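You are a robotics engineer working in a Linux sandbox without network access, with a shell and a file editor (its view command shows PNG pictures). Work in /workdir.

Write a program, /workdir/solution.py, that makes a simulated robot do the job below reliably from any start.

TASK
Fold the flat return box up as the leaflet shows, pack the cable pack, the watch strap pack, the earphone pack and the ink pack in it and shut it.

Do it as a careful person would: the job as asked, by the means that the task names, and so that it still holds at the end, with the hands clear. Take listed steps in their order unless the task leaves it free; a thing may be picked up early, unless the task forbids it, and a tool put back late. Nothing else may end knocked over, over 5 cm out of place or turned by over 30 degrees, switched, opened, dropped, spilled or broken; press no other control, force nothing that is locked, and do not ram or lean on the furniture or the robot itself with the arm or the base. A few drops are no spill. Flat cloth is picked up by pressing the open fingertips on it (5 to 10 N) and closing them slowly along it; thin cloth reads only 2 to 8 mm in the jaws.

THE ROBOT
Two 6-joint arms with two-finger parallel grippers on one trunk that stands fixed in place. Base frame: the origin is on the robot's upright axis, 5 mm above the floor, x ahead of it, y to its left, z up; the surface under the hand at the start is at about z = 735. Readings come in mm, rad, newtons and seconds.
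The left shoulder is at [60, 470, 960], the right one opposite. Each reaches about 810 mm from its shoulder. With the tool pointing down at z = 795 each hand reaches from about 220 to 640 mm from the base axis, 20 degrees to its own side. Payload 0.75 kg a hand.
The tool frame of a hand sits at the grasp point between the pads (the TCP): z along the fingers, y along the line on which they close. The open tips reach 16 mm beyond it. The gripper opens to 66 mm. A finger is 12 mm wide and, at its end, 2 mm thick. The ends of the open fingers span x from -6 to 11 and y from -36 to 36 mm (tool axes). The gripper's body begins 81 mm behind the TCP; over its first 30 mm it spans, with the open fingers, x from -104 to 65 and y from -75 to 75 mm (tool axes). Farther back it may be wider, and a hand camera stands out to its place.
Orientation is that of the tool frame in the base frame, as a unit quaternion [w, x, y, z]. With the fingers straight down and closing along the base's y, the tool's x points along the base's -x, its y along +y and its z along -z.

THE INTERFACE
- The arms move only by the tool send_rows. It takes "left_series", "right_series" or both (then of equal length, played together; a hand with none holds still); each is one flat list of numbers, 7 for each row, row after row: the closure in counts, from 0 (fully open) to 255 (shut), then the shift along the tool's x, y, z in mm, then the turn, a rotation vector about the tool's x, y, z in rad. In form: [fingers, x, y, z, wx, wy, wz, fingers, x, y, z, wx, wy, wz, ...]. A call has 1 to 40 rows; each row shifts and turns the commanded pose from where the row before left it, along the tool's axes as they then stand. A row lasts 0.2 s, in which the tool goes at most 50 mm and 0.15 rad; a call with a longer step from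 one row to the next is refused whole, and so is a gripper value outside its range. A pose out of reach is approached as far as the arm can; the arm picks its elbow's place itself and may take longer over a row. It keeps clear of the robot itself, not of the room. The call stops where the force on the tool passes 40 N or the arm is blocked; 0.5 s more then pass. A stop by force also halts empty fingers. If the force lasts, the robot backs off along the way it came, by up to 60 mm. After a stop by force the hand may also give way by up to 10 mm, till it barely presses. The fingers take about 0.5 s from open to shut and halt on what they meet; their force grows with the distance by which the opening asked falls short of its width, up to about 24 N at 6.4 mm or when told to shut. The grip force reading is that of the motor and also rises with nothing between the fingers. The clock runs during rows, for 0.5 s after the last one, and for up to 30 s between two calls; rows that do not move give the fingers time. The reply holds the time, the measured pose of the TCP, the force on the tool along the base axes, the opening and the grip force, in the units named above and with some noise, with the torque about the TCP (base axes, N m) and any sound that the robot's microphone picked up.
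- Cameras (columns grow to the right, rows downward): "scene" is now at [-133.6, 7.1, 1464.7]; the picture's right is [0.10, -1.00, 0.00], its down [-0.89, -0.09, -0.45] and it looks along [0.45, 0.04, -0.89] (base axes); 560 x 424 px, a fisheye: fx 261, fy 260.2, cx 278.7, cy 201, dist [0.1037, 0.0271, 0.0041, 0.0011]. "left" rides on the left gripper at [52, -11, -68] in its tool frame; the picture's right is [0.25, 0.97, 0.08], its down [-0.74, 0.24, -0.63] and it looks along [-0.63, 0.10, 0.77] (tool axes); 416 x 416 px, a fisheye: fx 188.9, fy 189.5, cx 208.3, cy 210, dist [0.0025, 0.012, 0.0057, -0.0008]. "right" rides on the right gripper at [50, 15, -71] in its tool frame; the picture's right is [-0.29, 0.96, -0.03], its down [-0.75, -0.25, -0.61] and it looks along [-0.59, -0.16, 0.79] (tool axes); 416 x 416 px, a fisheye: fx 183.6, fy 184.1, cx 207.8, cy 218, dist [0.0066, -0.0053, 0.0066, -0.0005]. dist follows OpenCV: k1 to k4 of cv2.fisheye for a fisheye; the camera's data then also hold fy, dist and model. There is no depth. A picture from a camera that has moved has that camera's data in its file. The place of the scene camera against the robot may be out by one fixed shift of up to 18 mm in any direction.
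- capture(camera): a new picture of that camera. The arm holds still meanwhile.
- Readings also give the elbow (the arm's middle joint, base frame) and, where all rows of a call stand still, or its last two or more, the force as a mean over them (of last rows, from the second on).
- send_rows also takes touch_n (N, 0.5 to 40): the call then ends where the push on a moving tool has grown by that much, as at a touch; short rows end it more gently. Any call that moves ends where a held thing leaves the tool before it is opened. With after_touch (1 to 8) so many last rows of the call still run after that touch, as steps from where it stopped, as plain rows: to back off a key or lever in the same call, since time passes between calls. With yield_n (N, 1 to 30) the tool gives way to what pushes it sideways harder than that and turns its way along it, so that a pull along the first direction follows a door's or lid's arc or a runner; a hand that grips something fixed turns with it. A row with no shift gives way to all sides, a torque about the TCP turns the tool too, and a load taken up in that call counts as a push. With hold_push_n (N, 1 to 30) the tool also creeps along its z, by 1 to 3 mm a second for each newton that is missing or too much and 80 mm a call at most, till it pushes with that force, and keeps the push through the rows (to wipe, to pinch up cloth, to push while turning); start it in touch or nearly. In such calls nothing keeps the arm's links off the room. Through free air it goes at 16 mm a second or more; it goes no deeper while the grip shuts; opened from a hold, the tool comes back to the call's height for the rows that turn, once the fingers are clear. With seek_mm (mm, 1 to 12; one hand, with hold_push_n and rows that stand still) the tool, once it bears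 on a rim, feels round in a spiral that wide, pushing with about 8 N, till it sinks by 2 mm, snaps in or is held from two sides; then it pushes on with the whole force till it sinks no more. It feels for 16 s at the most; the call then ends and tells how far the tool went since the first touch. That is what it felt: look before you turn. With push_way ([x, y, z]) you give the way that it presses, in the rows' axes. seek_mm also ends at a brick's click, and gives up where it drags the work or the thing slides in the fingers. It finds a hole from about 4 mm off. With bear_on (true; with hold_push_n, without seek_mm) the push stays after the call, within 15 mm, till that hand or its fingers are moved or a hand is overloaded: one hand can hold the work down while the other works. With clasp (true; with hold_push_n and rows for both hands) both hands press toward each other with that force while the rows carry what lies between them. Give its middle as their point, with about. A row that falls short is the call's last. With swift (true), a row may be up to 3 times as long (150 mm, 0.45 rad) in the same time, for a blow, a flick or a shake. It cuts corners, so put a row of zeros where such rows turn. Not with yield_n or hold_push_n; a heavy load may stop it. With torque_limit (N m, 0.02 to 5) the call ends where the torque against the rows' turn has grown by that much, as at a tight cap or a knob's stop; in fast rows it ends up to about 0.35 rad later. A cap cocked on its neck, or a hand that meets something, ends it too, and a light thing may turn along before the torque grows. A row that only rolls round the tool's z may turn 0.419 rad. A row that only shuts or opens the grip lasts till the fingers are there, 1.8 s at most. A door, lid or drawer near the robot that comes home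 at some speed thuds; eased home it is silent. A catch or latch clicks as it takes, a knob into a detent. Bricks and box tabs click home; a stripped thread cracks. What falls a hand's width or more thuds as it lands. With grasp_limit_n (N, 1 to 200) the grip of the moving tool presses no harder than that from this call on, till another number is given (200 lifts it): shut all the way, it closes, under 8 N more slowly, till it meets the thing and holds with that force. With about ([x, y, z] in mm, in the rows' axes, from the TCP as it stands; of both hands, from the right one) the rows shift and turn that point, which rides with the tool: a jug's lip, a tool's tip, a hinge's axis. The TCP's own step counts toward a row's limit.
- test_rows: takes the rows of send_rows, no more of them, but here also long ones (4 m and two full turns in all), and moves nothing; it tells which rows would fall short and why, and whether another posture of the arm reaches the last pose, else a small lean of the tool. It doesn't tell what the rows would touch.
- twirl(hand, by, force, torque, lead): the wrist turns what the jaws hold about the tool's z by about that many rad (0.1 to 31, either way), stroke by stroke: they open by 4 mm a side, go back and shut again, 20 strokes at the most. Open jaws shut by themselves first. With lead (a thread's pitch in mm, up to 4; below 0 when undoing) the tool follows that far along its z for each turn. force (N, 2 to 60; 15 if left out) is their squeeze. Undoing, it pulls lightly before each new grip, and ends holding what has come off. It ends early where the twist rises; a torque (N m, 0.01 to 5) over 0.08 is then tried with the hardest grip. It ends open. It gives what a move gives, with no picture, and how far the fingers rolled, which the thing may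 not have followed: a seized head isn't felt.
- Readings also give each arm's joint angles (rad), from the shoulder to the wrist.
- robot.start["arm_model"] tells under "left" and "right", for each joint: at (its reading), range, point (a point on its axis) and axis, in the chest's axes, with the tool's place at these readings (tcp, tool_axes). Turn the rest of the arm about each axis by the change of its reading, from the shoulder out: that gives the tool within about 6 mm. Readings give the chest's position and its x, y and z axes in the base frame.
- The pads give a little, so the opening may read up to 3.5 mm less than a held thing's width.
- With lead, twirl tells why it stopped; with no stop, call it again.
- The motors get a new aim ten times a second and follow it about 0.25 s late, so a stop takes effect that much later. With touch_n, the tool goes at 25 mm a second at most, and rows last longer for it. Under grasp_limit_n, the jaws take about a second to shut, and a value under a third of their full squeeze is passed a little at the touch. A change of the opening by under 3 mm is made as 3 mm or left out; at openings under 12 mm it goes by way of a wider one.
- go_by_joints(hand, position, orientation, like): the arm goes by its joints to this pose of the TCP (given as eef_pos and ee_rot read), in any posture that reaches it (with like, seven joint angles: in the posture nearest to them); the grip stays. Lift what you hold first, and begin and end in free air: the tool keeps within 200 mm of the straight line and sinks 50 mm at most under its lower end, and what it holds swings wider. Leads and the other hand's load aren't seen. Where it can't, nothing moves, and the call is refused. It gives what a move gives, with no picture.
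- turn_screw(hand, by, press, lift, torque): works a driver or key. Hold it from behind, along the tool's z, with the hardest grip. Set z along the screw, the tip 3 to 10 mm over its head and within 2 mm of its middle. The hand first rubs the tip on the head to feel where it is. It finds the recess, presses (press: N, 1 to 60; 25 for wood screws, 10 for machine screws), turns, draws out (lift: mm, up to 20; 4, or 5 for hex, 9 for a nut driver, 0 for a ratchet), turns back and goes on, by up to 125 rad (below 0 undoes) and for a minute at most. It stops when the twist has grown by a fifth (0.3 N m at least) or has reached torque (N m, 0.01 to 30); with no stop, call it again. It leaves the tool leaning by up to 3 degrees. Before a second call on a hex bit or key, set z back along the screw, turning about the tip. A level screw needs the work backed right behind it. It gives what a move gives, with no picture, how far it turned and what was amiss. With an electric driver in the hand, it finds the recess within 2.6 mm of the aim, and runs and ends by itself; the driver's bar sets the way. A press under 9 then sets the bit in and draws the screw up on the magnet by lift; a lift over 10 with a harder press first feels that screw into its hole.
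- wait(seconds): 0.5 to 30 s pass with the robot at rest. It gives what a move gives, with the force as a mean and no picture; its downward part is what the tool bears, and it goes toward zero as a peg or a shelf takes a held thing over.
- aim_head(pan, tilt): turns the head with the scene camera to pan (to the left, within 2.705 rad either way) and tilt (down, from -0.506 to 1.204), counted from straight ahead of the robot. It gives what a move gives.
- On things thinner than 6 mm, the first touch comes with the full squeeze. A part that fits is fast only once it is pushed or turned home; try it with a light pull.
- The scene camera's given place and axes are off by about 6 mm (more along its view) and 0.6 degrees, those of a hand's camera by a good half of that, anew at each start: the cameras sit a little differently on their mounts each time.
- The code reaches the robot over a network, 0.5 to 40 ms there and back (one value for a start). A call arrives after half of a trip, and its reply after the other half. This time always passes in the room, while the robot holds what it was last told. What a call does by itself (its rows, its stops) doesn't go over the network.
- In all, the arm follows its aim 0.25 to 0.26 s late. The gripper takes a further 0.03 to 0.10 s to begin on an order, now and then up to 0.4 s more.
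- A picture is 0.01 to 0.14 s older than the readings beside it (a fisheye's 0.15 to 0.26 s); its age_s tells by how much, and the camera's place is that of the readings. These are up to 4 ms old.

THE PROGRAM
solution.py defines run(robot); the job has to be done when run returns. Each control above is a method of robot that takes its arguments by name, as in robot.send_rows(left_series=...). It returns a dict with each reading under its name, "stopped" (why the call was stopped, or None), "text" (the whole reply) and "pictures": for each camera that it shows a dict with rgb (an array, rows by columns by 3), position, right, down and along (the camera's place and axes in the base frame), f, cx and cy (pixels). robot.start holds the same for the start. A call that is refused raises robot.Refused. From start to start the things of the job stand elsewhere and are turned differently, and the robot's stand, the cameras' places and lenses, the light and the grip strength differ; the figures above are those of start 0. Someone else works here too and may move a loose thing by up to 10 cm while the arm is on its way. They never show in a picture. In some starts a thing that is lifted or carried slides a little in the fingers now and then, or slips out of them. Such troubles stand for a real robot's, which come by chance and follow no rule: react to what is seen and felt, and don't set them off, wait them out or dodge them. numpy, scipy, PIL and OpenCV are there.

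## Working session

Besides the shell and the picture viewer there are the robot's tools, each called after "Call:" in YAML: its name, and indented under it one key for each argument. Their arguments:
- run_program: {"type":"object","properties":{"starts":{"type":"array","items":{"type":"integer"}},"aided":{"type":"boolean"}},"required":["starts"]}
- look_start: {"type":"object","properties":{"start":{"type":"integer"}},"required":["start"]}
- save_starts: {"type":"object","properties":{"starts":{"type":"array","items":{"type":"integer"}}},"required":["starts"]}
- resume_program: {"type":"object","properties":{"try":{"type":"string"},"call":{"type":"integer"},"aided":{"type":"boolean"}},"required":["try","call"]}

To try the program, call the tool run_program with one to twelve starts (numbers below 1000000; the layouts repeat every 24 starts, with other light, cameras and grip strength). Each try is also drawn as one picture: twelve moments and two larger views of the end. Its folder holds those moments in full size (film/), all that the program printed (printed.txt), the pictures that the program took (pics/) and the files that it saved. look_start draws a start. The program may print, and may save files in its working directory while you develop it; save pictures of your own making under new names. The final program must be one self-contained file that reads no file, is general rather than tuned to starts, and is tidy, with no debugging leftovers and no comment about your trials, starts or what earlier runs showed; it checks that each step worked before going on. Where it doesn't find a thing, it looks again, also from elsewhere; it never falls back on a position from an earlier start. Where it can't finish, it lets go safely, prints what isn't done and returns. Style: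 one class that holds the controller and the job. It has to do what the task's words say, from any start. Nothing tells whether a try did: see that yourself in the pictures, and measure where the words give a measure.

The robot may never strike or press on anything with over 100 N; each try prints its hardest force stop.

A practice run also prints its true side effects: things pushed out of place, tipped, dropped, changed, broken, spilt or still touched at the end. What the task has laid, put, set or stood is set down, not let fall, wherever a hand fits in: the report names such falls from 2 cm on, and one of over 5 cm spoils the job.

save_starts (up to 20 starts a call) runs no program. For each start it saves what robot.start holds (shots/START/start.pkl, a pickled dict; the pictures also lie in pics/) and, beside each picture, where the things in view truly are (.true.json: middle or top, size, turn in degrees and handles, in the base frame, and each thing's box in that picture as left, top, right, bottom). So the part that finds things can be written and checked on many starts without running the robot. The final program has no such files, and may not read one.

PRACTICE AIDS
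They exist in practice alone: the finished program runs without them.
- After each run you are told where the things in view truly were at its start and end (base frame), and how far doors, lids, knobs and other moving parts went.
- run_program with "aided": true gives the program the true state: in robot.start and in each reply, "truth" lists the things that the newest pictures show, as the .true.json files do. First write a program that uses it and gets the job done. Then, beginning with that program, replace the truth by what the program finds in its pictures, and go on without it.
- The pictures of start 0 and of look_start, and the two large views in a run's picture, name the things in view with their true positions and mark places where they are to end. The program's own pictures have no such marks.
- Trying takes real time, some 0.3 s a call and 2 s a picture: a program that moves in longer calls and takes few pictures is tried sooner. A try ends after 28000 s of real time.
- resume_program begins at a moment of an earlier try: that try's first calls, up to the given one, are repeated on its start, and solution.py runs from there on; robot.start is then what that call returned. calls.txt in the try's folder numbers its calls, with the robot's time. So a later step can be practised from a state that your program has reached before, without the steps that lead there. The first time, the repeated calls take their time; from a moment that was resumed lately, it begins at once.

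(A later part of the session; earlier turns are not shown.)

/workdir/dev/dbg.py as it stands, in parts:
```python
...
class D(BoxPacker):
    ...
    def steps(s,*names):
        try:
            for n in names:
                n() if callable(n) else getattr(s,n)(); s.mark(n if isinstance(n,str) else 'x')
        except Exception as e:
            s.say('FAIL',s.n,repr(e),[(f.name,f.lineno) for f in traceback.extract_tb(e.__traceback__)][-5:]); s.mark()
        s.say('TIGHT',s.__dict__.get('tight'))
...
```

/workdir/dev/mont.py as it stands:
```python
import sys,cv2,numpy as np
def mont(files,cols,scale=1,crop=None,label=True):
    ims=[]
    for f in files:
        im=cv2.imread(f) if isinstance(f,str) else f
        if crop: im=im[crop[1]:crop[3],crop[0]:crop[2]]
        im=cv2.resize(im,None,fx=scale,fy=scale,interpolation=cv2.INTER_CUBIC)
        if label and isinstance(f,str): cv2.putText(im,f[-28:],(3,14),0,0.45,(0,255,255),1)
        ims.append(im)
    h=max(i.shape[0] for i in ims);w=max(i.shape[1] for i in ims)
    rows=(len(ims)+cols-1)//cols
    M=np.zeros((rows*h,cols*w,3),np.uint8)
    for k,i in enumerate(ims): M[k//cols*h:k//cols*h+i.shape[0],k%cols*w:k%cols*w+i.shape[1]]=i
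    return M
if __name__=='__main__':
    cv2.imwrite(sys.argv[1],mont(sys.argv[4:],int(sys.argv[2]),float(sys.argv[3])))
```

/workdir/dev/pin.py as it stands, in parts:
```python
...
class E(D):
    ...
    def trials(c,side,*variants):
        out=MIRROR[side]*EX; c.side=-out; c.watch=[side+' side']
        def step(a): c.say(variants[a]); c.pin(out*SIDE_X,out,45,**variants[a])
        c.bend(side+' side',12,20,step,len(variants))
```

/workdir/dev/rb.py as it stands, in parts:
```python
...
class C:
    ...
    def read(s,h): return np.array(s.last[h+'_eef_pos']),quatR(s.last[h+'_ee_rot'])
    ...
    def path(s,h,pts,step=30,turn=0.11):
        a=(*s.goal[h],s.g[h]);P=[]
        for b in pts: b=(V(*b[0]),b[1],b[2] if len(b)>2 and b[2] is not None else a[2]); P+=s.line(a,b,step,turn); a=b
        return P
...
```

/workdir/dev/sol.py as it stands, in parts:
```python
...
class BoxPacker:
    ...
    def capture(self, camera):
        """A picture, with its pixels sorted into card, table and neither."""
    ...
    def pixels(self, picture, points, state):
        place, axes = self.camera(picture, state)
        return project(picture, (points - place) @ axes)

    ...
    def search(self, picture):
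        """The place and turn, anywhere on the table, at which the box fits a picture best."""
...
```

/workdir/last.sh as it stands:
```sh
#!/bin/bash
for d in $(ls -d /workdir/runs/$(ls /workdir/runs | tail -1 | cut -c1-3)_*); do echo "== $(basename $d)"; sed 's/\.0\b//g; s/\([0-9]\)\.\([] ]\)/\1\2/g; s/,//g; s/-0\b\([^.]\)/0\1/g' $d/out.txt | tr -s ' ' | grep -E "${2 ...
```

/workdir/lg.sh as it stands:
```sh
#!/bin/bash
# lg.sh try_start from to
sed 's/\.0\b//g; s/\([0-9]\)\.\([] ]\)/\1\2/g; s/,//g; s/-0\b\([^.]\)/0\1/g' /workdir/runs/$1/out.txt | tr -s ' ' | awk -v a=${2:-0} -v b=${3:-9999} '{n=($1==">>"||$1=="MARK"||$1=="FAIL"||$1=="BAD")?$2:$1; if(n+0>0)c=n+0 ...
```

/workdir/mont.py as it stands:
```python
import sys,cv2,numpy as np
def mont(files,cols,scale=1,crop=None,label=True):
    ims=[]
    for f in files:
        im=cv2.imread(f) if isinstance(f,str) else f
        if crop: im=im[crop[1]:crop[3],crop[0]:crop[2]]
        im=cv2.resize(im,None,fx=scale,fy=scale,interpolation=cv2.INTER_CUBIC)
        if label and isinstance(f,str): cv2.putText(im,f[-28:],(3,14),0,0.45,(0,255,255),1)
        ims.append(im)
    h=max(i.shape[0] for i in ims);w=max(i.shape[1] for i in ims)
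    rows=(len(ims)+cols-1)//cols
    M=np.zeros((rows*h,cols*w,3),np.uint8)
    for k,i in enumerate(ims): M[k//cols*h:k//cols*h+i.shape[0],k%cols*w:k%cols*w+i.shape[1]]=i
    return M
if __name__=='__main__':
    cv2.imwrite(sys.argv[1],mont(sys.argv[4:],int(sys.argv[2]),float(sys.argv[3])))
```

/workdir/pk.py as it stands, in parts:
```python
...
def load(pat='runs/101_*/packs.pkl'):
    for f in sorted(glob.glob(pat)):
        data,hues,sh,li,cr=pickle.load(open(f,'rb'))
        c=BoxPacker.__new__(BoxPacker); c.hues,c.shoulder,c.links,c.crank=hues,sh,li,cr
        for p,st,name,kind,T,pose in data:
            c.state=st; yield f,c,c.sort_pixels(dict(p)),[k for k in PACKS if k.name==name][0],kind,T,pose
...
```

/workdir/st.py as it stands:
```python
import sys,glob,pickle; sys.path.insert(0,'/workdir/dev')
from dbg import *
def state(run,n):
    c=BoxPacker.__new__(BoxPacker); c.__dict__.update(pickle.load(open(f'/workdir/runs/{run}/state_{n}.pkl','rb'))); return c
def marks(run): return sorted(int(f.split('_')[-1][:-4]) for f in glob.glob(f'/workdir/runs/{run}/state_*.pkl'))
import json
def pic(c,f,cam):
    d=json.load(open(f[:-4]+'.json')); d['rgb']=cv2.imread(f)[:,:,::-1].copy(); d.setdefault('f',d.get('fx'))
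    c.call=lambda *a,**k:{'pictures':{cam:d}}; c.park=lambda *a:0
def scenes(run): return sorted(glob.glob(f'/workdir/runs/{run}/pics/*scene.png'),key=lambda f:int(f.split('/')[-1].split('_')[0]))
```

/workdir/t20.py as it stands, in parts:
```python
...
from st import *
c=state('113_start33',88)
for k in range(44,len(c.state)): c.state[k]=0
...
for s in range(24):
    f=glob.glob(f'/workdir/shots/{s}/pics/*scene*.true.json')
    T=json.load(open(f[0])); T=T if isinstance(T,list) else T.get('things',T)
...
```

Call:
run_program:
  starts: [33,35,38,39,40,42,43,44]
  aided: true

```text
start 33: the program ran to its end; ended at 1272 s after 608 calls; force stops 1, the hardest at 40 N; side effects: none; picture: runs/126_start33/film.png
truly, at the start (base frame, mm): flat return box middle [369.0, -105.0, 738.0], turned -104.0 degrees; cable pack middle [306.0, 94.0, 749.0], turned -79.0 degrees; flat return box inside top [371.0, -106.0, 739.0], turned -104.0 degrees; watch strap pack middle [308.0, 174.0, 749.0], turned 147.0 degrees; earphone pack middle [417.0, 98.0, 750.0], turned -119.0 degrees; ink pack middle [388.0, 170.0, 750.0], turned 52.0 degrees; goods tray middle [352.0, 139.0, 742.0], turned 89.0 degrees; flat return box front wall middle [280.0, -83.0, 738.0], turned to -0.0 degrees (shut 90.0, open 0.0); flat return box wall top middle [255.0, -77.0, 738.0], turned to -0.0 degrees (shut 90.0, open 0.0); flat return box inner wall middle [230.0, -71.0, 738.0], turned to 0.0 degrees (shut 90.0, open 0.0); flat return box left front ear middle [304.0, 23.0, 738.0], turned to -0.0 degrees (shut 90.0, open 0.0); flat return box right front ear middle [252.0, -189.0, 738.0], turned to -0.0 degrees (shut 90.0, open 0.0); flat return box left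 side middle [396.0, 1.0, 738.0], turned to 0.0 degrees (shut 90.0, open 0.0); flat return box right side middle [343.0, -211.0, 738.0], turned to 0.0 degrees (shut 90.0, open 0.0); flat return box back wall middle [458.0, -127.0, 738.0], turned to -0.0 degrees (shut 90.0, open 0.0); flat return box left back ear middle [484.0, -22.0, 738.0], turned to 0.0 degrees (shut 90.0, open 0.0)
truly, at the end (base frame, mm): flat return box middle [317.0, -143.0, 738.0], turned -171.0 degrees; cable pack middle [359.0, -168.0, 749.0], turned -81.0 degrees; flat return box inside top [317.0, -145.0, 739.0], turned -171.0 degrees; ink pack middle [355.0, -113.0, 750.0], turned 99.0 degrees; goods tray middle [352.0, 140.0, 742.0], turned 88.0 degrees; flat return box back wall middle [328.0, -212.0, 760.0], turned to 87.2 degrees (shut 90.0, open 0.0); flat return box left back ear middle [387.0, -199.0, 760.0], turned to 89.3 degrees (shut 90.0, open 0.0); flat return box lid middle [318.0, -150.0, 783.0], turned to 92.7 degrees (shut 90.0, open 0.0); red t-shirt middle [595.0, 387.0, 773.0], its own corners (two of the hem, then the upper outer ends) [[528.0, 391.0, 742.0], [589.0, 386.0, 742.0], [632.0, 298.0, 743.0], [537.0, 447.0, 741.0]], the middle of its top edge [698.0, 366.0, 742.0], 19% lying open; flat return box right lid wing middle [237.0, -159.0, 766.0], turned to 92.8 degrees (shut 90.0, open 0.0); flat return box right side middle [231.0, -156.0, 760.0], turned to 89.4 degrees (shut 90.0, open 0.0); returns basket middle [604.0, 379.0, 768.0], turned -88.0 degrees; flat return box left lid wing middle [397.0, -135.0, 766.0], turned to 97.0 degrees (shut 90.0, open 0.0); flat return box wall top middle [307.0, -78.0, 783.0], turned to 89.9 degrees (shut 90.0,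 open 0.0); flat return box left side middle [403.0, -130.0, 760.0], turned to 89.4 degrees (shut 90.0, open 0.0); flat return box front wall middle [307.0, -74.0, 760.0], turned to 89.3 degrees (shut 90.0, open 0.0)
truly, parts that move: flat return box front wall turns from 90 (shut) to 0 (open) degrees: -0 at the start, -0.1 to 90.6 on the way, 89.3 at the end; flat return box wall top turns from 90 (shut) to 0 (open) degrees: -0 at the start, -1.4 to 91.3 on the way, 89.9 at the end; flat return box inner wall turns from 90 (shut) to 0 (open) degrees: 0 at the start, -0.1 to 123.7 on the way, 89.2 at the end; flat return box left front ear turns from 90 (shut) to 0 (open) degrees: -0 at the start, -14.3 to 152.2 on the way, 89.6 at the end; flat return box right front ear turns from 90 (shut) to 0 (open) degrees: -0 at the start, -24.9 to 152.2 on the way, 89.6 at the end; flat return box left side turns from 90 (shut) to 0 (open) degrees: 0 at the start, 0 to 141.3 on the way, 89.4 at the end; flat return box right side turns from 90 (shut) to 0 (open) degrees: 0 at the start, 0 to 144.9 on the way, 89.4 at the end; flat return box back wall turns from 90 (shut) to 0 (open) degrees: -0 at the start, -0.8 to 90.6 on the way, 87.2 at the end

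start 35: the program ran to its end; ended at 1285 s after 624 calls; force stops 1, the hardest at 40 N; side effects: none; picture: runs/126_start35/film.png
truly, at the start (base frame, mm): flat return box middle [479.0, -306.0, 748.0], turned 177.0 degrees; cable pack middle [332.0, 94.0, 759.0], turned -20.0 degrees; flat return box inside top [479.0, -308.0, 749.0], turned 177.0 degrees; watch strap pack middle [416.0, 81.0, 758.0], turned -173.0 degrees; earphone pack middle [422.0, -19.0, 759.0], turned -144.0 degrees; ink pack middle [342.0, -33.0, 760.0], turned 140.0 degrees; goods tray middle [373.0, 42.0, 752.0], turned 5.0 degrees; flat return box right back ear middle [364.0, -390.0, 748.0], turned to 0.0 degrees (shut 90.0, open 0.0); flat return box right side middle [370.0, -299.0, 748.0], turned to 0.0 degrees (shut 90.0, open 0.0); flat return box back wall middle [473.0, -397.0, 748.0], turned to -0.0 degrees (shut 90.0, open 0.0); flat return box right lid wing middle [369.0, -481.0, 748.0], turned to 0.0 degrees (shut 90.0, open 0.0); flat return box right front ear middle [376.0, -205.0, 748.0], turned to -0.0 degrees (shut 90.0, open 0.0); flat return box lid middle [468.0, -484.0, 748.0], turned to 0.0 degrees (shut 90.0, open 0.0); flat return box front wall middle [484.0, -214.0, 748.0], turned to -0.0 degrees (shut 90.0, open 0.0); flat return box wall top middle [486.0, -188.0, 748.0], turned to -0.0 degrees (shut 90.0, open 0.0); flat return box left back ear middle [582.0, -403.0, 748.0], turned to 0.0 degrees (shut 90.0, open 0.0)
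truly, at the end (base frame, mm): flat return box middle [321.0, -184.0, 748.0], turned -172.0 degrees; cable pack middle [353.0, -216.0, 758.0], turned 98.0 degrees; flat return box inside top [321.0, -186.0, 749.0], turned -172.0 degrees; earphone pack middle [281.0, -217.0, 758.0], turned -83.0 degrees; ink pack middle [349.0, -169.0, 759.0], turned -83.0 degrees; flat return box back wall middle [330.0, -254.0, 770.0], turned to 87.2 degrees (shut 90.0, open 0.0); flat return box right back ear middle [269.0, -257.0, 770.0], turned to 89.4 degrees (shut 90.0, open 0.0); goods tray middle [375.0, 43.0, 752.0], turned 5.0 degrees; flat return box lid middle [322.0, -191.0, 793.0], turned to 92.6 degrees (shut 90.0, open 0.0); flat return box right lid wing middle [242.0, -199.0, 776.0], turned to 94.6 degrees (shut 90.0, open 0.0); flat return box right side middle [235.0, -195.0, 770.0], turned to 89.8 degrees (shut 90.0, open 0.0); flat return box left side middle [407.0, -173.0, 770.0], turned to 89.5 degrees (shut 90.0, open 0.0); flat return box wall top middle [313.0, -118.0, 793.0], turned to 90.8 degrees (shut 90.0, open 0.0); flat return box lid flap middle [314.0, -127.0, 775.0], turned to 86.8 degrees (shut 90.0, open 0.0); flat return box inner wall middle [313.0, -122.0, 770.0], turned to 88.3 degrees (shut 90.0, open 0.0); flat return box right front ear middle [255.0, -126.0, 770.0], turned to 89.6 degrees (shut 90.0, open 0.0)
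truly, parts that move: flat return box right back ear turns from 90 (shut) to 0 (open) degrees: 0 at the start, -27.8 to 152 on the way, 89.4 at the end; flat return box right side turns from 90 (shut) to 0 (open) degrees: 0 at the start, 0 to 148 on the way, 89.8 at the end; flat return box back wall turns from 90 (shut) to 0 (open) degrees: -0 at the start, -1.1 to 90.6 on the way, 87.2 at the end; flat return box right lid wing turns from 90 (shut) to 0 (open) degrees: 0 at the start, 0 to 172 on the way, 94.6 at the end; flat return box right front ear turns from 90 (shut) to 0 (open) degrees: -0 at the start, -27.8 to 153.7 on the way, 89.6 at the end; flat return box lid turns from 90 (shut) to 0 (open) degrees: 0 at the start, -1.8 to 92.9 on the way, 92.6 at the end; flat return box front wall turns from 90 (shut) to 0 (open) degrees: -0 at the start, -0.1 to 90.6 on the way, 89.4 at the end; flat return box wall top turns from 90 (shut) to 0 (open) degrees: -0 at the start, -0 to 92.4 on the way, 90.8 at the end

start 38: the program ran to its end; ended at 1226 s after 598 calls; force stops 0; side effects: none; picture: runs/126_start38/film.png
truly, at the start (base frame, mm): flat return box middle [364.0, -229.0, 738.0], turned -98.0 degrees; cable pack middle [422.0, 74.0, 750.0], turned -147.0 degrees; flat return box inside top [365.0, -229.0, 739.0], turned -98.0 degrees; watch strap pack middle [429.0, 170.0, 748.0], turned 34.0 degrees; earphone pack middle [325.0, 82.0, 750.0], turned 2.0 degrees; ink pack middle [356.0, 170.0, 750.0], turned -15.0 degrees; goods tray middle [390.0, 128.0, 742.0], turned -104.0 degrees; flat return box left side middle [380.0, -121.0, 738.0], turned to 0.0 degrees (shut 90.0, open 0.0); flat return box back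 wall middle [455.0, -242.0, 738.0], turned to -0.0 degrees (shut 90.0, open 0.0); flat return box left back ear middle [470.0, -134.0, 738.0], turned to 0.0 degrees (shut 90.0, open 0.0); flat return box front wall middle [273.0, -215.0, 738.0], turned to -0.0 degrees (shut 90.0, open 0.0); flat return box left front ear middle [286.0, -107.0, 738.0], turned to -0.0 degrees (shut 90.0, open 0.0); flat return box wall top middle [247.0, -211.0, 738.0], turned to -0.0 degrees (shut 90.0, open 0.0); flat return box inner wall middle [222.0, -208.0, 738.0], turned to 0.0 degrees (shut 90.0, open 0.0); flat return box right side middle [348.0, -337.0, 738.0], turned to 0.0 degrees (shut 90.0, open 0.0); flat return box right back ear middle [438.0, -350.0, 738.0], turned to 0.0 degrees (shut 90.0, open 0.0)
truly, at the end (base frame, mm): flat return box middle [316.0, -142.0, 738.0], turned -172.0 degrees; cable pack middle [354.0, -166.0, 748.0], turned -81.0 degrees; flat return box inside top [316.0, -143.0, 739.0], turned -172.0 degrees; earphone pack middle [278.0, -176.0, 749.0], turned 99.0 degrees; ink pack middle [350.0, -116.0, 749.0], turned 99.0 degrees; goods tray middle [389.0, 122.0, 742.0], turned -106.0 degrees; flat return box back wall middle [326.0, -211.0, 760.0], turned to 87.2 degrees (shut 90.0, open 0.0); flat return box right back ear middle [265.0, -216.0, 760.0], turned to 89.4 degrees (shut 90.0, open 0.0); flat return box left back ear middle [386.0, -198.0, 760.0], turned to 89.4 degrees (shut 90.0, open 0.0); flat return box lid middle [317.0, -149.0, 783.0], turned to 92.8 degrees (shut 90.0, open 0.0); flat return box right lid wing middle [237.0, -158.0, 766.0], turned to 95.6 degrees (shut 90.0, open 0.0); flat return box right side middle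 [230.0, -154.0, 760.0], turned to 89.6 degrees (shut 90.0, open 0.0); flat return box left lid wing middle [398.0, -134.0, 766.0], turned to 90.9 degrees (shut 90.0, open 0.0); flat return box wall top middle [307.0, -76.0, 783.0], turned to 91.2 degrees (shut 90.0, open 0.0); flat return box left side middle [402.0, -129.0, 760.0], turned to 89.6 degrees (shut 90.0, open 0.0); flat return box front wall middle [306.0, -73.0, 760.0], turned to 89.4 degrees (shut 90.0, open 0.0)
truly, parts that move: flat return box left side turns from 90 (shut) to 0 (open) degrees: 0 at the start, 0 to 146.2 on the way, 89.6 at the end; flat return box back wall turns from 90 (shut) to 0 (open) degrees: -0 at the start, -0.8 to 90.6 on the way, 87.2 at the end; flat return box left back ear turns from 90 (shut) to 0 (open) degrees: 0 at the start, -23.5 to 154.2 on the way, 89.4 at the end; flat return box front wall turns from 90 (shut) to 0 (open) degrees: -0 at the start, -0.1 to 90.7 on the way, 89.4 at the end; flat return box left front ear turns from 90 (shut) to 0 (open) degrees: -0 at the start, -23.1 to 152.4 on the way, 89.6 at the end; flat return box wall top turns from 90 (shut) to 0 (open) degrees: -0 at the start, -1.8 to 92.7 on the way, 91.2 at the end; flat return box inner wall turns from 90 (shut) to 0 (open) degrees: 0 at the start, -0.2 to 125 on the way, 87.9 at the end; flat return box right side turns from 90 (shut) to 0 (open) degrees: 0 at the start, 0 to 144 on the way, 89.6 at the end

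start 39: the program ran to its end; ended at 1214 s after 573 calls; force stops 1, the hardest at 43 N; side effects: flat box hangs over the edge; picture: runs/126_start39/film.png
truly, at the start (base frame, mm): flat return box middle [514.0, -287.0, 733.0], turned 164.0 degrees; cable pack middle [388.0, 28.0, 744.0], turned -94.0 degrees; flat return box inside top [514.0, -289.0, 734.0], turned 164.0 degrees; watch strap pack middle [411.0, -47.0, 744.0], turned 36.0 degrees; earphone pack middle [528.0, -51.0, 744.0], turned -101.0 degrees; ink pack middle [496.0, 40.0, 745.0], turned -151.0 degrees; flat return box back wall middle [488.0, -375.0, 733.0], turned to -0.0 degrees (shut 90.0, open 0.0); flat return box right back ear middle [384.0, -343.0, 733.0], turned to 0.0 degrees (shut 90.0, open 0.0); flat return box right side middle [409.0, -256.0, 733.0], turned to 0.0 degrees (shut 90.0, open 0.0); flat return box lid middle [463.0, -458.0, 733.0], turned to 0.0 degrees (shut 90.0, open 0.0); goods tray middle [468.0, -9.0, 737.0], turned 96.0 degrees; flat return box right lid wing middle [368.0, -433.0, 733.0], turned to 0.0 degrees (shut 90.0, open 0.0); flat return box left back ear middle [593.0, -405.0, 733.0], turned to 0.0 degrees (shut 90.0, open 0.0); flat return box left side middle [619.0, -318.0, 733.0], turned to 0.0 degrees (shut 90.0, open 0.0); flat return box left lid wing middle [557.0, -489.0, 733.0], turned to 0.0 degrees (shut 90.0, open 0.0); flat return box front wall middle [540.0, -199.0, 733.0], turned to -0.0 degrees (shut 90.0, open 0.0)
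truly, at the end (base frame, mm): cable pack middle [354.0, -233.0, 743.0], turned -84.0 degrees; flat return box inside top [314.0, -209.0, 734.0], turned -174.0 degrees; ink pack middle [354.0, -178.0, 744.0], turned -83.0 degrees; flat return box back wall middle [321.0, -277.0, 755.0], turned to 87.1 degrees (shut 90.0, open 0.0); flat return box left back ear middle [381.0, -266.0, 755.0], turned to 89.4 degrees (shut 90.0, open 0.0); flat return box lid middle [314.0, -214.0, 778.0], turned to 92.2 degrees (shut 90.0, open 0.0); flat return box right lid wing middle [233.0, -220.0, 762.0], turned to 93.8 degrees (shut 90.0, open 0.0); flat return box left lid wing middle [395.0, -203.0, 762.0], turned to 92.3 degrees (shut 90.0, open 0.0); flat return box right side middle [227.0, -217.0, 755.0], turned to 89.6 degrees (shut 90.0, open 0.0); flat return box left side middle [399.0, -198.0, 755.0], turned to 89.6 degrees (shut 90.0, open 0.0); flat return box wall top middle [306.0, -142.0, 778.0], turned to 91.6 degrees (shut 90.0, open 0.0); flat return box lid flap middle [307.0, -150.0, 761.0], turned to 87.2 degrees (shut 90.0, open 0.0); flat return box inner wall middle [307.0, -145.0, 755.0], turned to 87.5 degrees (shut 90.0, open 0.0); flat return box front wall middle [306.0, -138.0, 755.0], turned to 89.4 degrees (shut 90.0, open 0.0); goods tray middle [457.0, -14.0, 737.0], turned 96.0 degrees
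truly, parts that move: flat return box back wall turns from 90 (shut) to 0 (open) degrees: -0 at the start, -0.9 to 90.6 on the way, 87.1 at the end; flat return box right back ear turns from 90 (shut) to 0 (open) degrees: 0 at the start, -28.4 to 152.5 on the way, 89.4 at the end; flat return box right side turns from 90 (shut) to 0 (open) degrees: 0 at the start, 0 to 146.7 on the way, 89.6 at the end; flat return box lid turns from 90 (shut) to 0 (open) degrees: 0 at the start, -1.4 to 92.9 on the way, 92.2 at the end; flat return box right lid wing turns from 90 (shut) to 0 (open) degrees: 0 at the start, 0 to 172 on the way, 93.8 at the end; flat return box left back ear turns from 90 (shut) to 0 (open) degrees: 0 at the start, -19.4 to 153.6 on the way, 89.4 at the end; flat return box left side turns from 90 (shut) to 0 (open) degrees: 0 at the start, 0 to 144.6 on the way, 89.6 at the end; flat return box left lid wing turns from 90 (shut) to 0 (open) degrees: 0 at the start, 0 to 172 on the way, 92.3 at the end

start 40: the program ran to its end; ended at 1122 s after 533 calls; force stops 0; side effects: none; picture: runs/126_start40/film.png
truly, at the start (base frame, mm): flat return box middle [325.0, -155.0, 741.0], turned -66.0 degrees; cable pack middle [446.0, 210.0, 752.0], turned 65.0 degrees; flat return box inside top [327.0, -154.0, 743.0], turned -66.0 degrees; watch strap pack middle [439.0, 134.0, 753.0], turned 157.0 degrees; earphone pack middle [327.0, 240.0, 753.0], turned -124.0 degrees; ink pack middle [314.0, 148.0, 753.0], turned -179.0 degrees; flat return box left side middle [281.0, -55.0, 741.0], turned to 0.0 degrees (shut 90.0, open 0.0); flat return box left back ear middle [365.0, -18.0, 741.0], turned to 0.0 degrees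 (shut 90.0, open 0.0); flat return box back wall middle [409.0, -118.0, 741.0], turned to -0.0 degrees (shut 90.0, open 0.0); flat return box left lid wing middle [452.0, 8.0, 741.0], turned to 0.0 degrees (shut 90.0, open 0.0); flat return box lid middle [489.0, -84.0, 741.0], turned to -0.0 degrees (shut 90.0, open 0.0); flat return box left front ear middle [195.0, -92.0, 741.0], turned to -0.0 degrees (shut 90.0, open 0.0); flat return box front wall middle [241.0, -191.0, 741.0], turned to -0.0 degrees (shut 90.0, open 0.0); flat return box wall top middle [217.0, -202.0, 741.0], turned to -0.0 degrees (shut 90.0, open 0.0); flat return box right back ear middle [452.0, -218.0, 741.0], turned to 0.0 degrees (shut 90.0, open 0.0); flat return box right side middle [369.0, -255.0, 741.0], turned to 0.0 degrees (shut 90.0, open 0.0)
truly, at the end (base frame, mm): flat return box middle [314.0, -149.0, 741.0], turned -170.0 degrees; cable pack middle [357.0, -170.0, 751.0], turned 100.0 degrees; flat return box inside top [315.0, -151.0, 743.0], turned -170.0 degrees; earphone pack middle [278.0, -179.0, 752.0], turned -81.0 degrees; ink pack middle [348.0, -122.0, 752.0], turned -80.0 degrees; goods tray middle [378.0, 179.0, 746.0], turned -94.0 degrees; flat return box back wall middle [326.0, -218.0, 764.0], turned to 87.2 degrees (shut 90.0, open 0.0); flat return box right back ear middle [266.0, -225.0, 763.0], turned to 89.4 degrees (shut 90.0, open 0.0); flat return box left back ear middle [386.0, -204.0, 764.0], turned to 89.4 degrees (shut 90.0, open 0.0); flat return box lid middle [315.0, -156.0, 787.0], turned to 92.4 degrees (shut 90.0, open 0.0); flat return box right lid wing middle [237.0, -167.0, 770.0], turned to 100.8 degrees (shut 90.0, open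 0.0); flat return box right side middle [230.0, -164.0, 764.0], turned to 91.3 degrees (shut 90.0, open 0.0); flat return box left lid wing middle [394.0, -140.0, 770.0], turned to 94.4 degrees (shut 90.0, open 0.0); flat return box left side middle [399.0, -134.0, 764.0], turned to 90.4 degrees (shut 90.0, open 0.0); flat return box wall top middle [303.0, -84.0, 787.0], turned to 85.1 degrees (shut 90.0, open 0.0); flat return box front wall middle [302.0, -81.0, 764.0], turned to 89.4 degrees (shut 90.0, open 0.0)
truly, parts that move: flat return box left side turns from 90 (shut) to 0 (open) degrees: 0 at the start, 0 to 145.2 on the way, 90.4 at the end; flat return box left back ear turns from 90 (shut) to 0 (open) degrees: 0 at the start, -21 to 153.1 on the way, 89.4 at the end; flat return box back wall turns from 90 (shut) to 0 (open) degrees: -0 at the start, -0.9 to 90.6 on the way, 87.2 at the end; flat return box left lid wing turns from 90 (shut) to 0 (open) degrees: 0 at the start, 0 to 161 on the way, 94.4 at the end; flat return box lid turns from 90 (shut) to 0 (open) degrees: -0 at the start, -3 to 92.5 on the way, 92.4 at the end; flat return box left front ear turns from 90 (shut) to 0 (open) degrees: -0 at the start, -20.6 to 152.9 on the way, 89.6 at the end; flat return box front wall turns from 90 (shut) to 0 (open) degrees: -0 at the start, -0.1 to 90.7 on the way, 89.4 at the end; flat return box wall top turns from 90 (shut) to 0 (open) degrees: -0 at the start, -2.8 to 86.6 on the way, 85.1 at the end

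start 42: the program ran to its end; ended at 1335 s after 624 calls; force stops 0; side effects: none; picture: runs/126_start42/film.png
truly, at the start (base frame, mm): flat return box middle [416.0, -359.0, 740.0], turned -138.0 degrees; cable pack middle [310.0, 57.0, 751.0], turned 139.0 degrees; flat return box inside top [417.0, -360.0, 741.0], turned -138.0 degrees; watch strap pack middle [291.0, -25.0, 751.0], turned -150.0 degrees; earphone pack middle [404.0, -61.0, 751.0], turned 86.0 degrees; ink pack middle [414.0, 27.0, 752.0], turned 113.0 degrees; goods tray middle [357.0, 3.0, 744.0], turned 77.0 degrees; flat return box front wall middle [355.0, -290.0, 740.0], turned to -0.0 degrees (shut 90.0, open 0.0); flat return box wall top middle [337.0, -271.0, 740.0], turned to -0.0 degrees (shut 90.0, open 0.0); flat return box right front ear middle [272.0, -361.0, 740.0], turned to -0.0 degrees (shut 90.0, open 0.0); flat return box right side middle [334.0, -431.0, 740.0], turned to 0.0 degrees (shut 90.0, open 0.0); flat return box inner wall middle [320.0, -252.0, 740.0], turned to 0.0 degrees (shut 90.0, open 0.0); flat return box left front ear middle [434.0, -216.0, 740.0], turned to -0.0 degrees (shut 90.0, open 0.0); flat return box back wall middle [477.0, -427.0, 740.0], turned to -0.0 degrees (shut 90.0, open 0.0); flat return box left side middle [497.0, -286.0, 740.0], turned to 0.0 degrees (shut 90.0, open 0.0); flat return box right back ear middle [395.0, -499.0, 740.0], turned to 0.0 degrees (shut 90.0, open 0.0)
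truly, at the end (base frame, mm): flat return box inside top [319.0, -215.0, 741.0], turned -173.0 degrees; ink pack middle [356.0, -189.0, 751.0], turned 97.0 degrees; flat return box back wall middle [327.0, -283.0, 762.0], turned to 87.1 degrees (shut 90.0, open 0.0); flat return box lid middle [320.0, -221.0, 785.0], turned to 92.2 degrees (shut 90.0, open 0.0); flat return box right lid wing middle [240.0, -227.0, 769.0], turned to 94.4 degrees (shut 90.0, open 0.0); flat return box right side middle [233.0, -224.0, 762.0], turned to 89.4 degrees (shut 90.0, open 0.0); flat return box left side middle [405.0, -204.0, 762.0], turned to 89.6 degrees (shut 90.0, open 0.0); goods tray middle [355.0, 9.0, 744.0], turned 77.0 degrees; flat return box wall top middle [312.0, -148.0, 785.0], turned to 85.8 degrees (shut 90.0, open 0.0); flat return box lid flap middle [312.0, -156.0, 768.0], turned to 87.2 degrees (shut 90.0, open 0.0); flat return box inner wall middle [312.0, -152.0, 763.0], turned to 93.2 degrees (shut 90.0, open 0.0); flat return box front wall middle [311.0, -145.0, 762.0], turned to 89.4 degrees (shut 90.0, open 0.0); flat return box right front ear middle [254.0, -155.0, 762.0], turned to 89.6 degrees (shut 90.0, open 0.0); red t-shirt middle [670.0, 171.0, 775.0], its own corners (two of the hem, then the upper outer ends) [[603.0, 183.0, 744.0], [663.0, 171.0, 744.0], [696.0, 79.0, 749.0], [619.0, 238.0, 743.0]], the middle of its top edge [769.0, 138.0, 744.0], 18% lying open; returns basket middle [678.0, 162.0, 773.0], turned -95.0 degrees
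truly, parts that move: flat return box front wall turns from 90 (shut) to 0 (open) degrees: -0 at the start, -0.1 to 90.7 on the way, 89.4 at the end; flat return box wall top turns from 90 (shut) to 0 (open) degrees: -0 at the start, -2.7 to 87.8 on the way, 85.8 at the end; flat return box right front ear turns from 90 (shut) to 0 (open) degrees: -0 at the start, -26.5 to 153.1 on the way, 89.6 at the end; flat return box right side turns from 90 (shut) to 0 (open) degrees: 0 at the start, 0 to 145.5 on the way, 89.4 at the end; flat return box inner wall turns from 90 (shut) to 0 (open) degrees: 0 at the start, 0 to 126.9 on the way, 93.2 at the end; flat return box left front ear turns from 90 (shut) to 0 (open) degrees: -0 at the start, -20.2 to 159.2 on the way, 89.6 at the end; flat return box back wall turns from 90 (shut) to 0 (open) degrees: -0 at the start, -1.1 to 90.6 on the way, 87.1 at the end; flat return box left side turns from 90 (shut) to 0 (open) degrees: 0 at the start, 0 to 145.1 on the way, 89.6 at the end

start 43: the program ran to its end; ended at 1369 s after 642 calls; force stops 0; side effects: none; picture: runs/126_start43/film.png
truly, at the start (base frame, mm): flat return box middle [441.0, -174.0, 747.0], turned -164.0 degrees; cable pack middle [355.0, 133.0, 759.0], turned -89.0 degrees; flat return box inside top [442.0, -176.0, 749.0], turned -164.0 degrees; watch strap pack middle [432.0, 147.0, 759.0], turned -19.0 degrees; earphone pack middle [451.0, 266.0, 760.0], turned 45.0 degrees; ink pack middle [371.0, 285.0, 760.0], turned 154.0 degrees; goods tray middle [403.0, 197.0, 752.0], turned 167.0 degrees; flat return box right front ear middle [310.0, -114.0, 747.0], turned to -0.0 degrees (shut 90.0, open 0.0);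 flat return box right side middle [336.0, -205.0, 747.0], turned to 0.0 degrees (shut 90.0, open 0.0); flat return box wall top middle [408.0, -61.0, 747.0], turned to -0.0 degrees (shut 90.0, open 0.0); flat return box inner wall middle [401.0, -37.0, 747.0], turned to 0.0 degrees (shut 90.0, open 0.0); flat return box front wall middle [416.0, -86.0, 747.0], turned to -0.0 degrees (shut 90.0, open 0.0); flat return box right back ear middle [362.0, -292.0, 747.0], turned to 0.0 degrees (shut 90.0, open 0.0); flat return box left front ear middle [520.0, -53.0, 747.0], turned to -0.0 degrees (shut 90.0, open 0.0); flat return box back wall middle [467.0, -262.0, 747.0], turned to -0.0 degrees (shut 90.0, open 0.0); flat return box left side middle [546.0, -144.0, 747.0], turned to 0.0 degrees (shut 90.0, open 0.0)
truly, at the end (base frame, mm): flat return box inside top [314.0, -139.0, 749.0], turned -174.0 degrees; ink pack middle [354.0, -111.0, 758.0], turned -84.0 degrees; goods tray middle [403.0, 197.0, 752.0], turned 167.0 degrees; flat return box back wall middle [321.0, -207.0, 770.0], turned to 87.2 degrees (shut 90.0, open 0.0); flat return box right back ear middle [260.0, -210.0, 770.0], turned to 89.4 degrees (shut 90.0, open 0.0); flat return box left back ear middle [382.0, -197.0, 770.0], turned to 89.3 degrees (shut 90.0, open 0.0); flat return box lid middle [315.0, -145.0, 793.0], turned to 92.6 degrees (shut 90.0, open 0.0); flat return box right lid wing middle [234.0, -150.0, 776.0], turned to 95.0 degrees (shut 90.0, open 0.0); flat return box left lid wing middle [396.0, -134.0, 776.0], turned to 90.7 degrees (shut 90.0, open 0.0); flat return box wall top middle [307.0, -72.0, 793.0], turned to 88.2 degrees (shut 90.0, open 0.0); flat return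 box right side middle [228.0, -147.0, 770.0], turned to 89.7 degrees (shut 90.0, open 0.0); flat return box left side middle [400.0, -129.0, 770.0], turned to 89.5 degrees (shut 90.0, open 0.0); flat return box front wall middle [307.0, -69.0, 770.0], turned to 89.3 degrees (shut 90.0, open 0.0); flat return box inner wall middle [308.0, -76.0, 771.0], turned to 90.9 degrees (shut 90.0, open 0.0); flat return box lid flap middle [308.0, -80.0, 775.0], turned to 86.9 degrees (shut 90.0, open 0.0)
truly, parts that move: flat return box right front ear turns from 90 (shut) to 0 (open) degrees: -0 at the start, -27.9 to 154.7 on the way, 89.6 at the end; flat return box right side turns from 90 (shut) to 0 (open) degrees: 0 at the start, 0 to 146.6 on the way, 89.7 at the end; flat return box wall top turns from 90 (shut) to 0 (open) degrees: -0 at the start, -3.1 to 89.7 on the way, 88.2 at the end; flat return box inner wall turns from 90 (shut) to 0 (open) degrees: 0 at the start, -0.1 to 127 on the way, 90.9 at the end; flat return box front wall turns from 90 (shut) to 0 (open) degrees: -0 at the start, -0.1 to 90.6 on the way, 89.3 at the end; flat return box right back ear turns from 90 (shut) to 0 (open) degrees: 0 at the start, -27.9 to 152 on the way, 89.4 at the end; flat return box left front ear turns from 90 (shut) to 0 (open) degrees: -0 at the start, -24.6 to 152.4 on the way, 89.6 at the end; flat return box back wall turns from 90 (shut) to 0 (open) degrees: -0 at the start, -1 to 90.6 on the way, 87.2 at the end

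start 44: the program ran to its end; ended at 261 s after 118 calls; force stops 0; side effects: goods tray was pushed out of place; flat box is still touched; picture: runs/126_start44/film.png
truly, at the start (base frame, mm): flat return box middle [358.0, -400.0, 732.0], turned -163.0 degrees; cable pack middle [387.0, 53.0, 743.0], turned -94.0 degrees; flat return box inside top [359.0, -402.0, 734.0], turned -163.0 degrees; watch strap pack middle [454.0, 55.0, 743.0], turned 179.0 degrees; earphone pack middle [350.0, -51.0, 744.0], turned 62.0 degrees; ink pack middle [420.0, -100.0, 743.0], turned 18.0 degrees; flat return box left side middle [463.0, -369.0, 732.0], turned to 0.0 degrees (shut 90.0, open 0.0); flat return box front wall middle [332.0, -312.0, 732.0], turned to -0.0 degrees (shut 90.0, open 0.0); flat return box left front ear middle [435.0, -278.0, 732.0], turned to -0.0 degrees (shut 90.0, open 0.0); flat return box wall top middle [324.0, -288.0, 732.0], turned to -0.0 degrees (shut 90.0, open 0.0); flat return box back wall middle [385.0, -488.0, 732.0], turned to -0.0 degrees (shut 90.0, open 0.0); flat return box left back ear middle [489.0, -456.0, 732.0], turned to 0.0 degrees (shut 90.0, open 0.0); flat return box inner wall middle [317.0, -263.0, 732.0], turned to 0.0 degrees (shut 90.0, open 0.0); goods tray middle [396.0, -20.0, 737.0], turned -14.0 degrees; flat return box right side middle [254.0, -432.0, 732.0], turned to 0.0 degrees (shut 90.0, open 0.0); flat return box right front ear middle [227.0, -342.0, 732.0], turned to -0.0 degrees (shut 90.0, open 0.0)
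truly, at the end (base frame, mm): flat return box middle [344.0, -543.0, 1032.0], turned -93.0 degrees; cable pack middle [344.0, 252.0, 743.0], turned -93.0 degrees; flat return box inside top [345.0, -542.0, 1032.0], turned -93.0 degrees; watch strap pack middle [411.0, 254.0, 743.0], turned 180.0 degrees; earphone pack middle [308.0, 147.0, 744.0], turned 62.0 degrees; ink pack middle [379.0, 99.0, 743.0], turned 18.0 degrees; flat return box left side middle [346.0, -495.0, 934.0], turned to 0.9 degrees (shut 90.0, open 0.0); flat return box left front ear middle [252.0, -494.0, 932.0], turned to 0.5 degrees (shut 90.0, open 0.0); flat return box left back ear middle [437.0, -496.0, 936.0], turned to 0.2 degrees (shut 90.0, open 0.0); flat return box front wall middle [252.0, -542.0, 1030.0], turned to 0.3 degrees (shut 90.0, open 0.0); flat return box back wall middle [435.0, -544.0, 1034.0], turned to 0.1 degrees (shut 90.0, open 0.0); flat return box wall top middle [226.0, -542.0, 1029.0], turned to -0.0 degrees (shut 90.0, open 0.0); flat return box inner wall middle [200.0, -541.0, 1029.0], turned to -0.0 degrees (shut 90.0, open 0.0); flat return box right side middle [341.0, -561.0, 1121.0], turned to 86.1 degrees (shut 90.0, open 0.0); flat return box left lid wing middle [527.0, -500.0, 947.0], turned to 1.4 degrees (shut 90.0, open 0.0); flat return box right front ear middle [248.0, -563.0, 1124.0], turned to -11.5 degrees (shut 90.0, open 0.0)
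truly, parts that move: flat return box left side turns from 90 (shut) to 0 (open) degrees: 0 at the start, 0 to 0.9 on the way, 0.9 at the end; flat return box front wall turns from 90 (shut) to 0 (open) degrees: -0 at the start, -0 to 0.7 on the way, 0.3 at the end; flat return box left front ear turns from 90 (shut) to 0 (open) degrees: -0 at the start, -0 to 0.5 on the way, 0.5 at the end; flat return box wall top turns from 90 (shut) to 0 (open) degrees: -0 at the start, -0 to -0 on the way, -0 at the end; flat return box back wall turns from 90 (shut) to 0 (open) degrees: -0 at the start, -0.9 to 7.1 on the way, 0.1 at the end; flat return box left back ear turns from 90 (shut) to 0 (open) degrees: 0 at the start, 0 to 0.2 on the way, 0.2 at the end; flat return box inner wall turns from 90 (shut) to 0 (open) degrees: 0 at the start, 0 to 0 on the way, -0 at the end; flat return box right side turns from 90 (shut) to 0 (open) degrees: 0 at the start, 0 to 145.6 on the way, 86.1 at the end
```

```bash
cd /workdir; ./last.sh 40 'finish|FAIL|BAD|>>|:|TIGHT' | grep -v 'LEFT$\|click click' | cut -c1-200
```

```text
== 126_start33
left side: it slipped from the fingers
left side: it slipped from the fingers
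 >> 140 send stopped in row 2 (right hand): the force on the tool passed its limit at 40 N (the readings are from after the stop)
front wall: its tabs don't snap in
MARK 608 finish 1272
TIGHT None
== 126_start35
 >> 56 send stopped in row 18 (right hand): the force on the tool passed its limit at 40 N (the readings are from after the stop)
front wall: its tabs don't snap in
ink pack: a finger is blocked
MARK 624 finish 1284
TIGHT None
== 126_start38
left side: its edge isn't in the fingers
watch strap pack: it isn't in the fingers
watch strap pack: a finger is blocked
MARK 598 finish 1225
TIGHT None
== 126_start39
 BAD 147 survey 94/35
 BAD 149 survey 137/132
 BAD 151 survey 103/35
 BAD 153 survey 152/60
 >> 340 send stopped in row 6 (left hand): the force on the tool passed its limit at 43 N (the readings are from after the stop)
 BAD 346 survey 65/47
 BAD 571 survey 20/0
MARK 573 finish 1214
TIGHT None
== 126_start40
 BAD 235 survey 59/48
earphone pack: a finger is blocked
MARK 533 finish 1122
TIGHT None
== 126_start42
 BAD 56 survey 0/194
front wall: its tabs don't snap in
MARK 624 finish 1335
TIGHT None
== 126_start43
left side: it slipped from the fingers
front wall: its tabs don't snap in
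front wall: a hand is held back
MARK 642 finish 1368
TIGHT None
== 126_start44
 BAD 58 survey 0/200
left side: it slipped from the fingers
 BAD 108 survey 66/143
 BAD 110 survey 20/255
 BAD 112 survey 64/131
 BAD 114 survey 1/368
 BAD 116 survey 101/121
 BAD 118 survey 75/251
FAIL 118 RuntimeError("the box isn't to be made out") [('fold_sides' 1076) ('fold_side' 1066) ('bend' 916) ('survey' 63) ('survey' 841)]
TIGHT None
```

```bash
cd /workdir && python mont.py /tmp/a.jpg 3 .75 runs/126_start44/p0108_right.jpg runs/126_start39/p0147_right.jpg runs/126_start39/p0346_right.jpg; ./lg.sh 126_start44 80 108 | cut -c1-150; ./lg.sh 126_start39 125 165 | cut -c1-150;  ./lg.sh 126_start39 300 360 | cut -c1-150
```

```text
85 169s [ 437 -210 -162] e 0 2 0 171/0 rs=68(68)
91 195s [ 440 -209 -162] e -1 2 0 188/0 rs=87(87) rfe=-12(-12) rbe=-12(-12)
97 214s [ 343 -292 -52] e 0 1 0 160/0
left side: it slipped from the fingers
 BAD 108 survey 66/143
126 272s [ 361 -310 -50] e 0 1 0 128/4 ls=67(68)
132 298s [ 362 -312 -51] e 0 1 0 153/18 ls=89(86) lfe=-10(-7) lbe=-9(-7)
MARK 132 fold_sides 298
140 311s [ 364 -306 9] e -1 1 0 138/16
 BAD 147 survey 94/35
 BAD 149 survey 137/132
 BAD 151 survey 103/35
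 BAD 153 survey 152/60
155 341s [ 364 -306 9] e -1 3 0 118/4
302 682s [ 319 -151 -168] e -1 2 0 89/2 wt=85(80)
314 711s [ 321 -151 -170] e 1 3 -1 72/3 wt=85(80) rw=60(66)
323 739s [ 320 -152 -169] e -1 1 0 102/2 wt=85(80) bw=34(39) rw=90
336 780s [ 320 -150 -170] e 0 3 0 74/4 wt=85(80) rw=90(94) lw=66
 >> 340 send stopped in row 6 (left hand): the force on the tool passed its limit at 43 N (the readings are from after the stop)
 BAD 346 survey 65/47
348 807s [ 314 -151 -173] e 0 1 1 174/34 wt=85(80) bw=34(38) flap=-1(-9) lw=90
359 831s [ 313 -149 -173] e -1 3 0 79/2 wt=85(80) flap=70 rw=90(94)
MARK 360 fold_back 838
```

View /tmp/a.jpg

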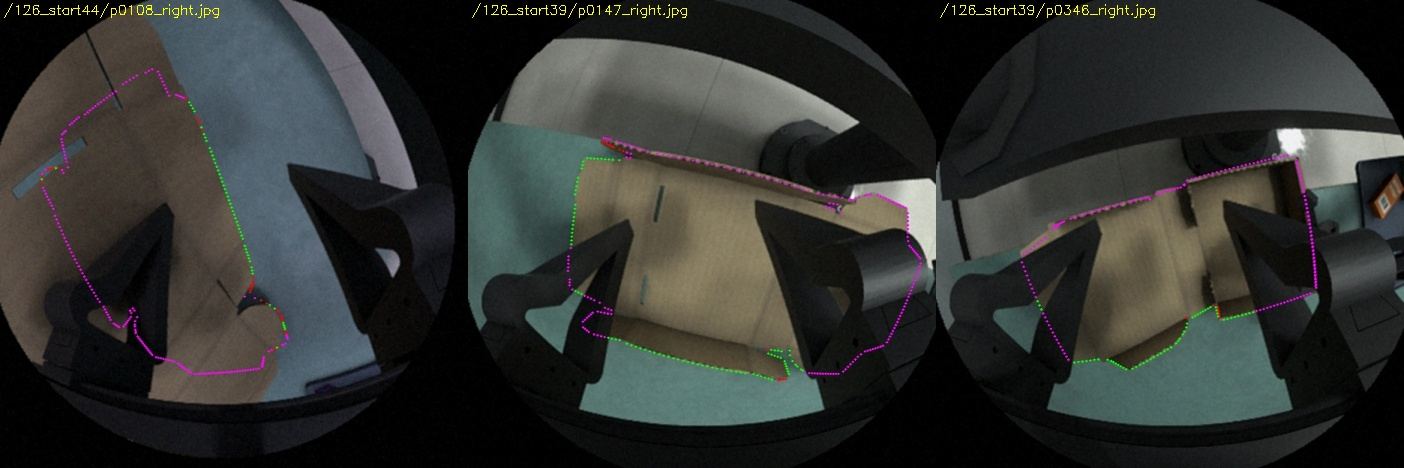

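```bash
cd /workdir && cat > t21.py <<'E'
from st import *
ims=[]
for s in range(24):
    c=state('113_start33',88); c.hues={}; c.state[:]=0
    f=glob.glob(f'/workdir/shots/{s}/pics/*scene.png')[0]
    T=json.load(open(f[:-4]+'.true.json')); T=T if isinstance(T,list) else T.get('things',T)
    b=[t for t in T if t['name']=='flat return box'][0]; c.state[40:43]=b['centre']; c.state[42]-=1.5
    pic(c,f,SCENE); p=c.capture(SCENE)
    P=np.stack(np.meshgrid(np.arange(900,150,-5.),np.arange(700,-900,-5.),[c.state[42]],indexing='ij'),-1)[:,:,0]
    px=c.pixels(p,P,c.state).astype(np.float32); im=cv2.remap(p['rgb'][:,:,::-1].copy(),px[...,0],px[...,1],1)
    im=cv2.convertScaleAbs(im,alpha=1.4)
    for x in(250,300): im[(900-x)//5,::4]=(0,0,255)
    cv2.putText(im,str(s),(3,14),0,.5,(0,255,255)); ims.append(im)
cv2.imwrite('/tmp/a.jpg',np.vstack([np.hstack(ims[i:i+4]) for i in range(0,24,4)]))
E
python t21.py
```

```text
(no output)
```

View /tmp/a.jpg

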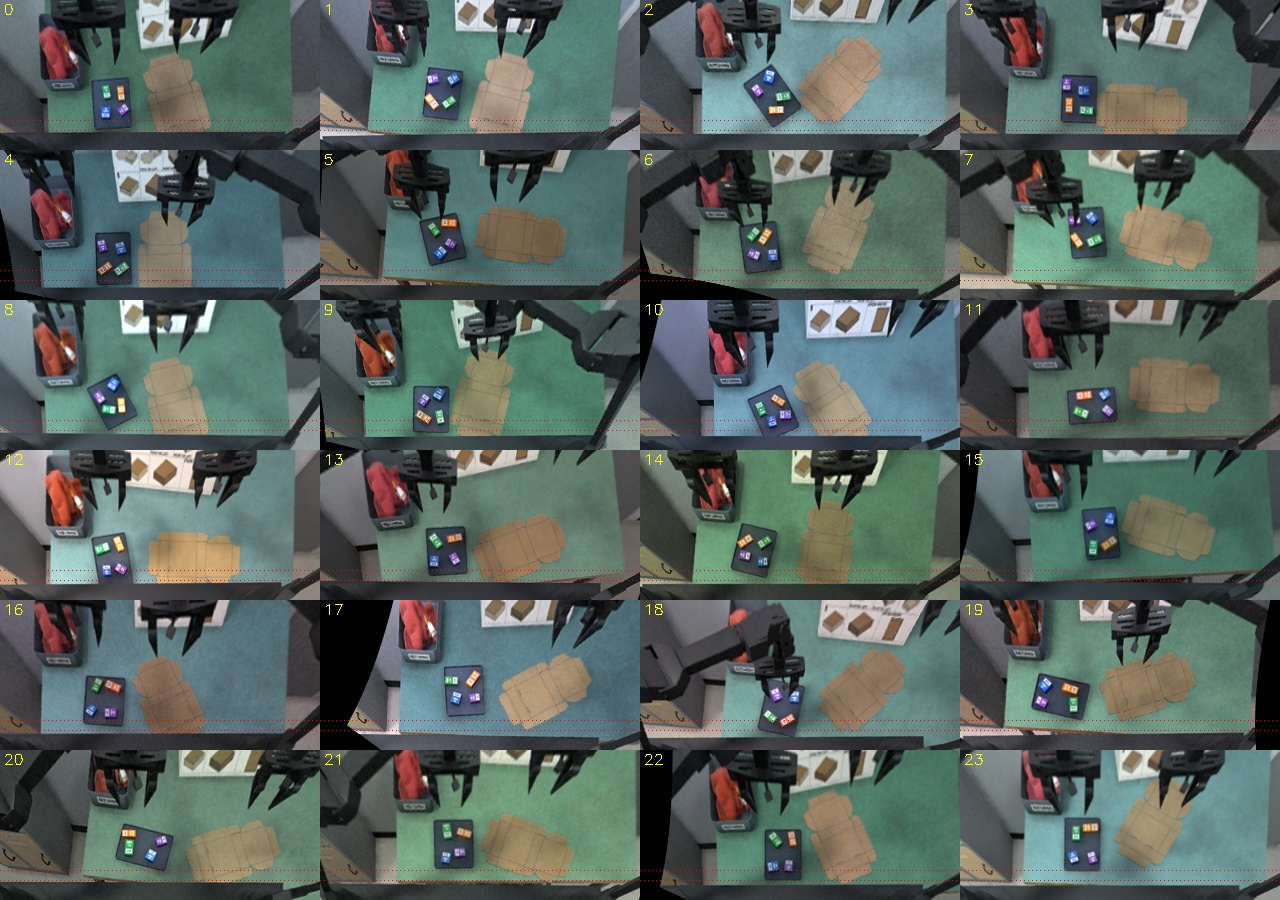

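```bash
cd /workdir && grep -h 'MARK.*prepare' runs/126_start40/out.txt runs/126_start33/out.txt; ./lg.sh 126_start33 80 150 | cut -c1-130; cat > solution.py <<'E'
import sys; sys.path.insert(0,'/workdir/dev')
from pin import *
import re
def run(robot):
    n=int(re.search(r'MARK (\d+) prepare',open('/workdir/runs/126_start33/out.txt').read())[1])
    c=E(robot,('126_start33',n)); c.sp=2
    c.steps(lambda:c.trials(RIGHT,dict()))
E
```

```text
MARK 49 prepare 82
MARK 51 prepare 83
81 151s [ 351 -125 -102] e -1 0 0 188/0
87 181s [ 353 -121 -102] e 0 1 0 187/0 rs=86(86) rfe=-12(-11) rbe=-11(-11)
95 195s [ 346 -293 -53] e -1 0 0 184/2
left side: it slipped from the fingers
106 219s [ 346 -300 -50] e -1 0 0 185/1 ls=2(0)
left side: it slipped from the fingers
117 245s [ 348 -309 -48] e 0 0 0 181/0 ls=10(8)
128 269s [ 351 -311 -47] e -1 1 0 187/1 ls=26(25)
135 283s [ 354 -312 -47] e 0 0 0 202/2 ls=35(37)
 >> 140 send stopped in row 2 (right hand): the force on the tool passed its limit at 40 N (the readings are from after the stop)
143 300s [ 366 -321 -46] e 0 1 1 194/2 ls=63(64)
 >> 147 send stopped in row 21 (right hand): LEFT
```

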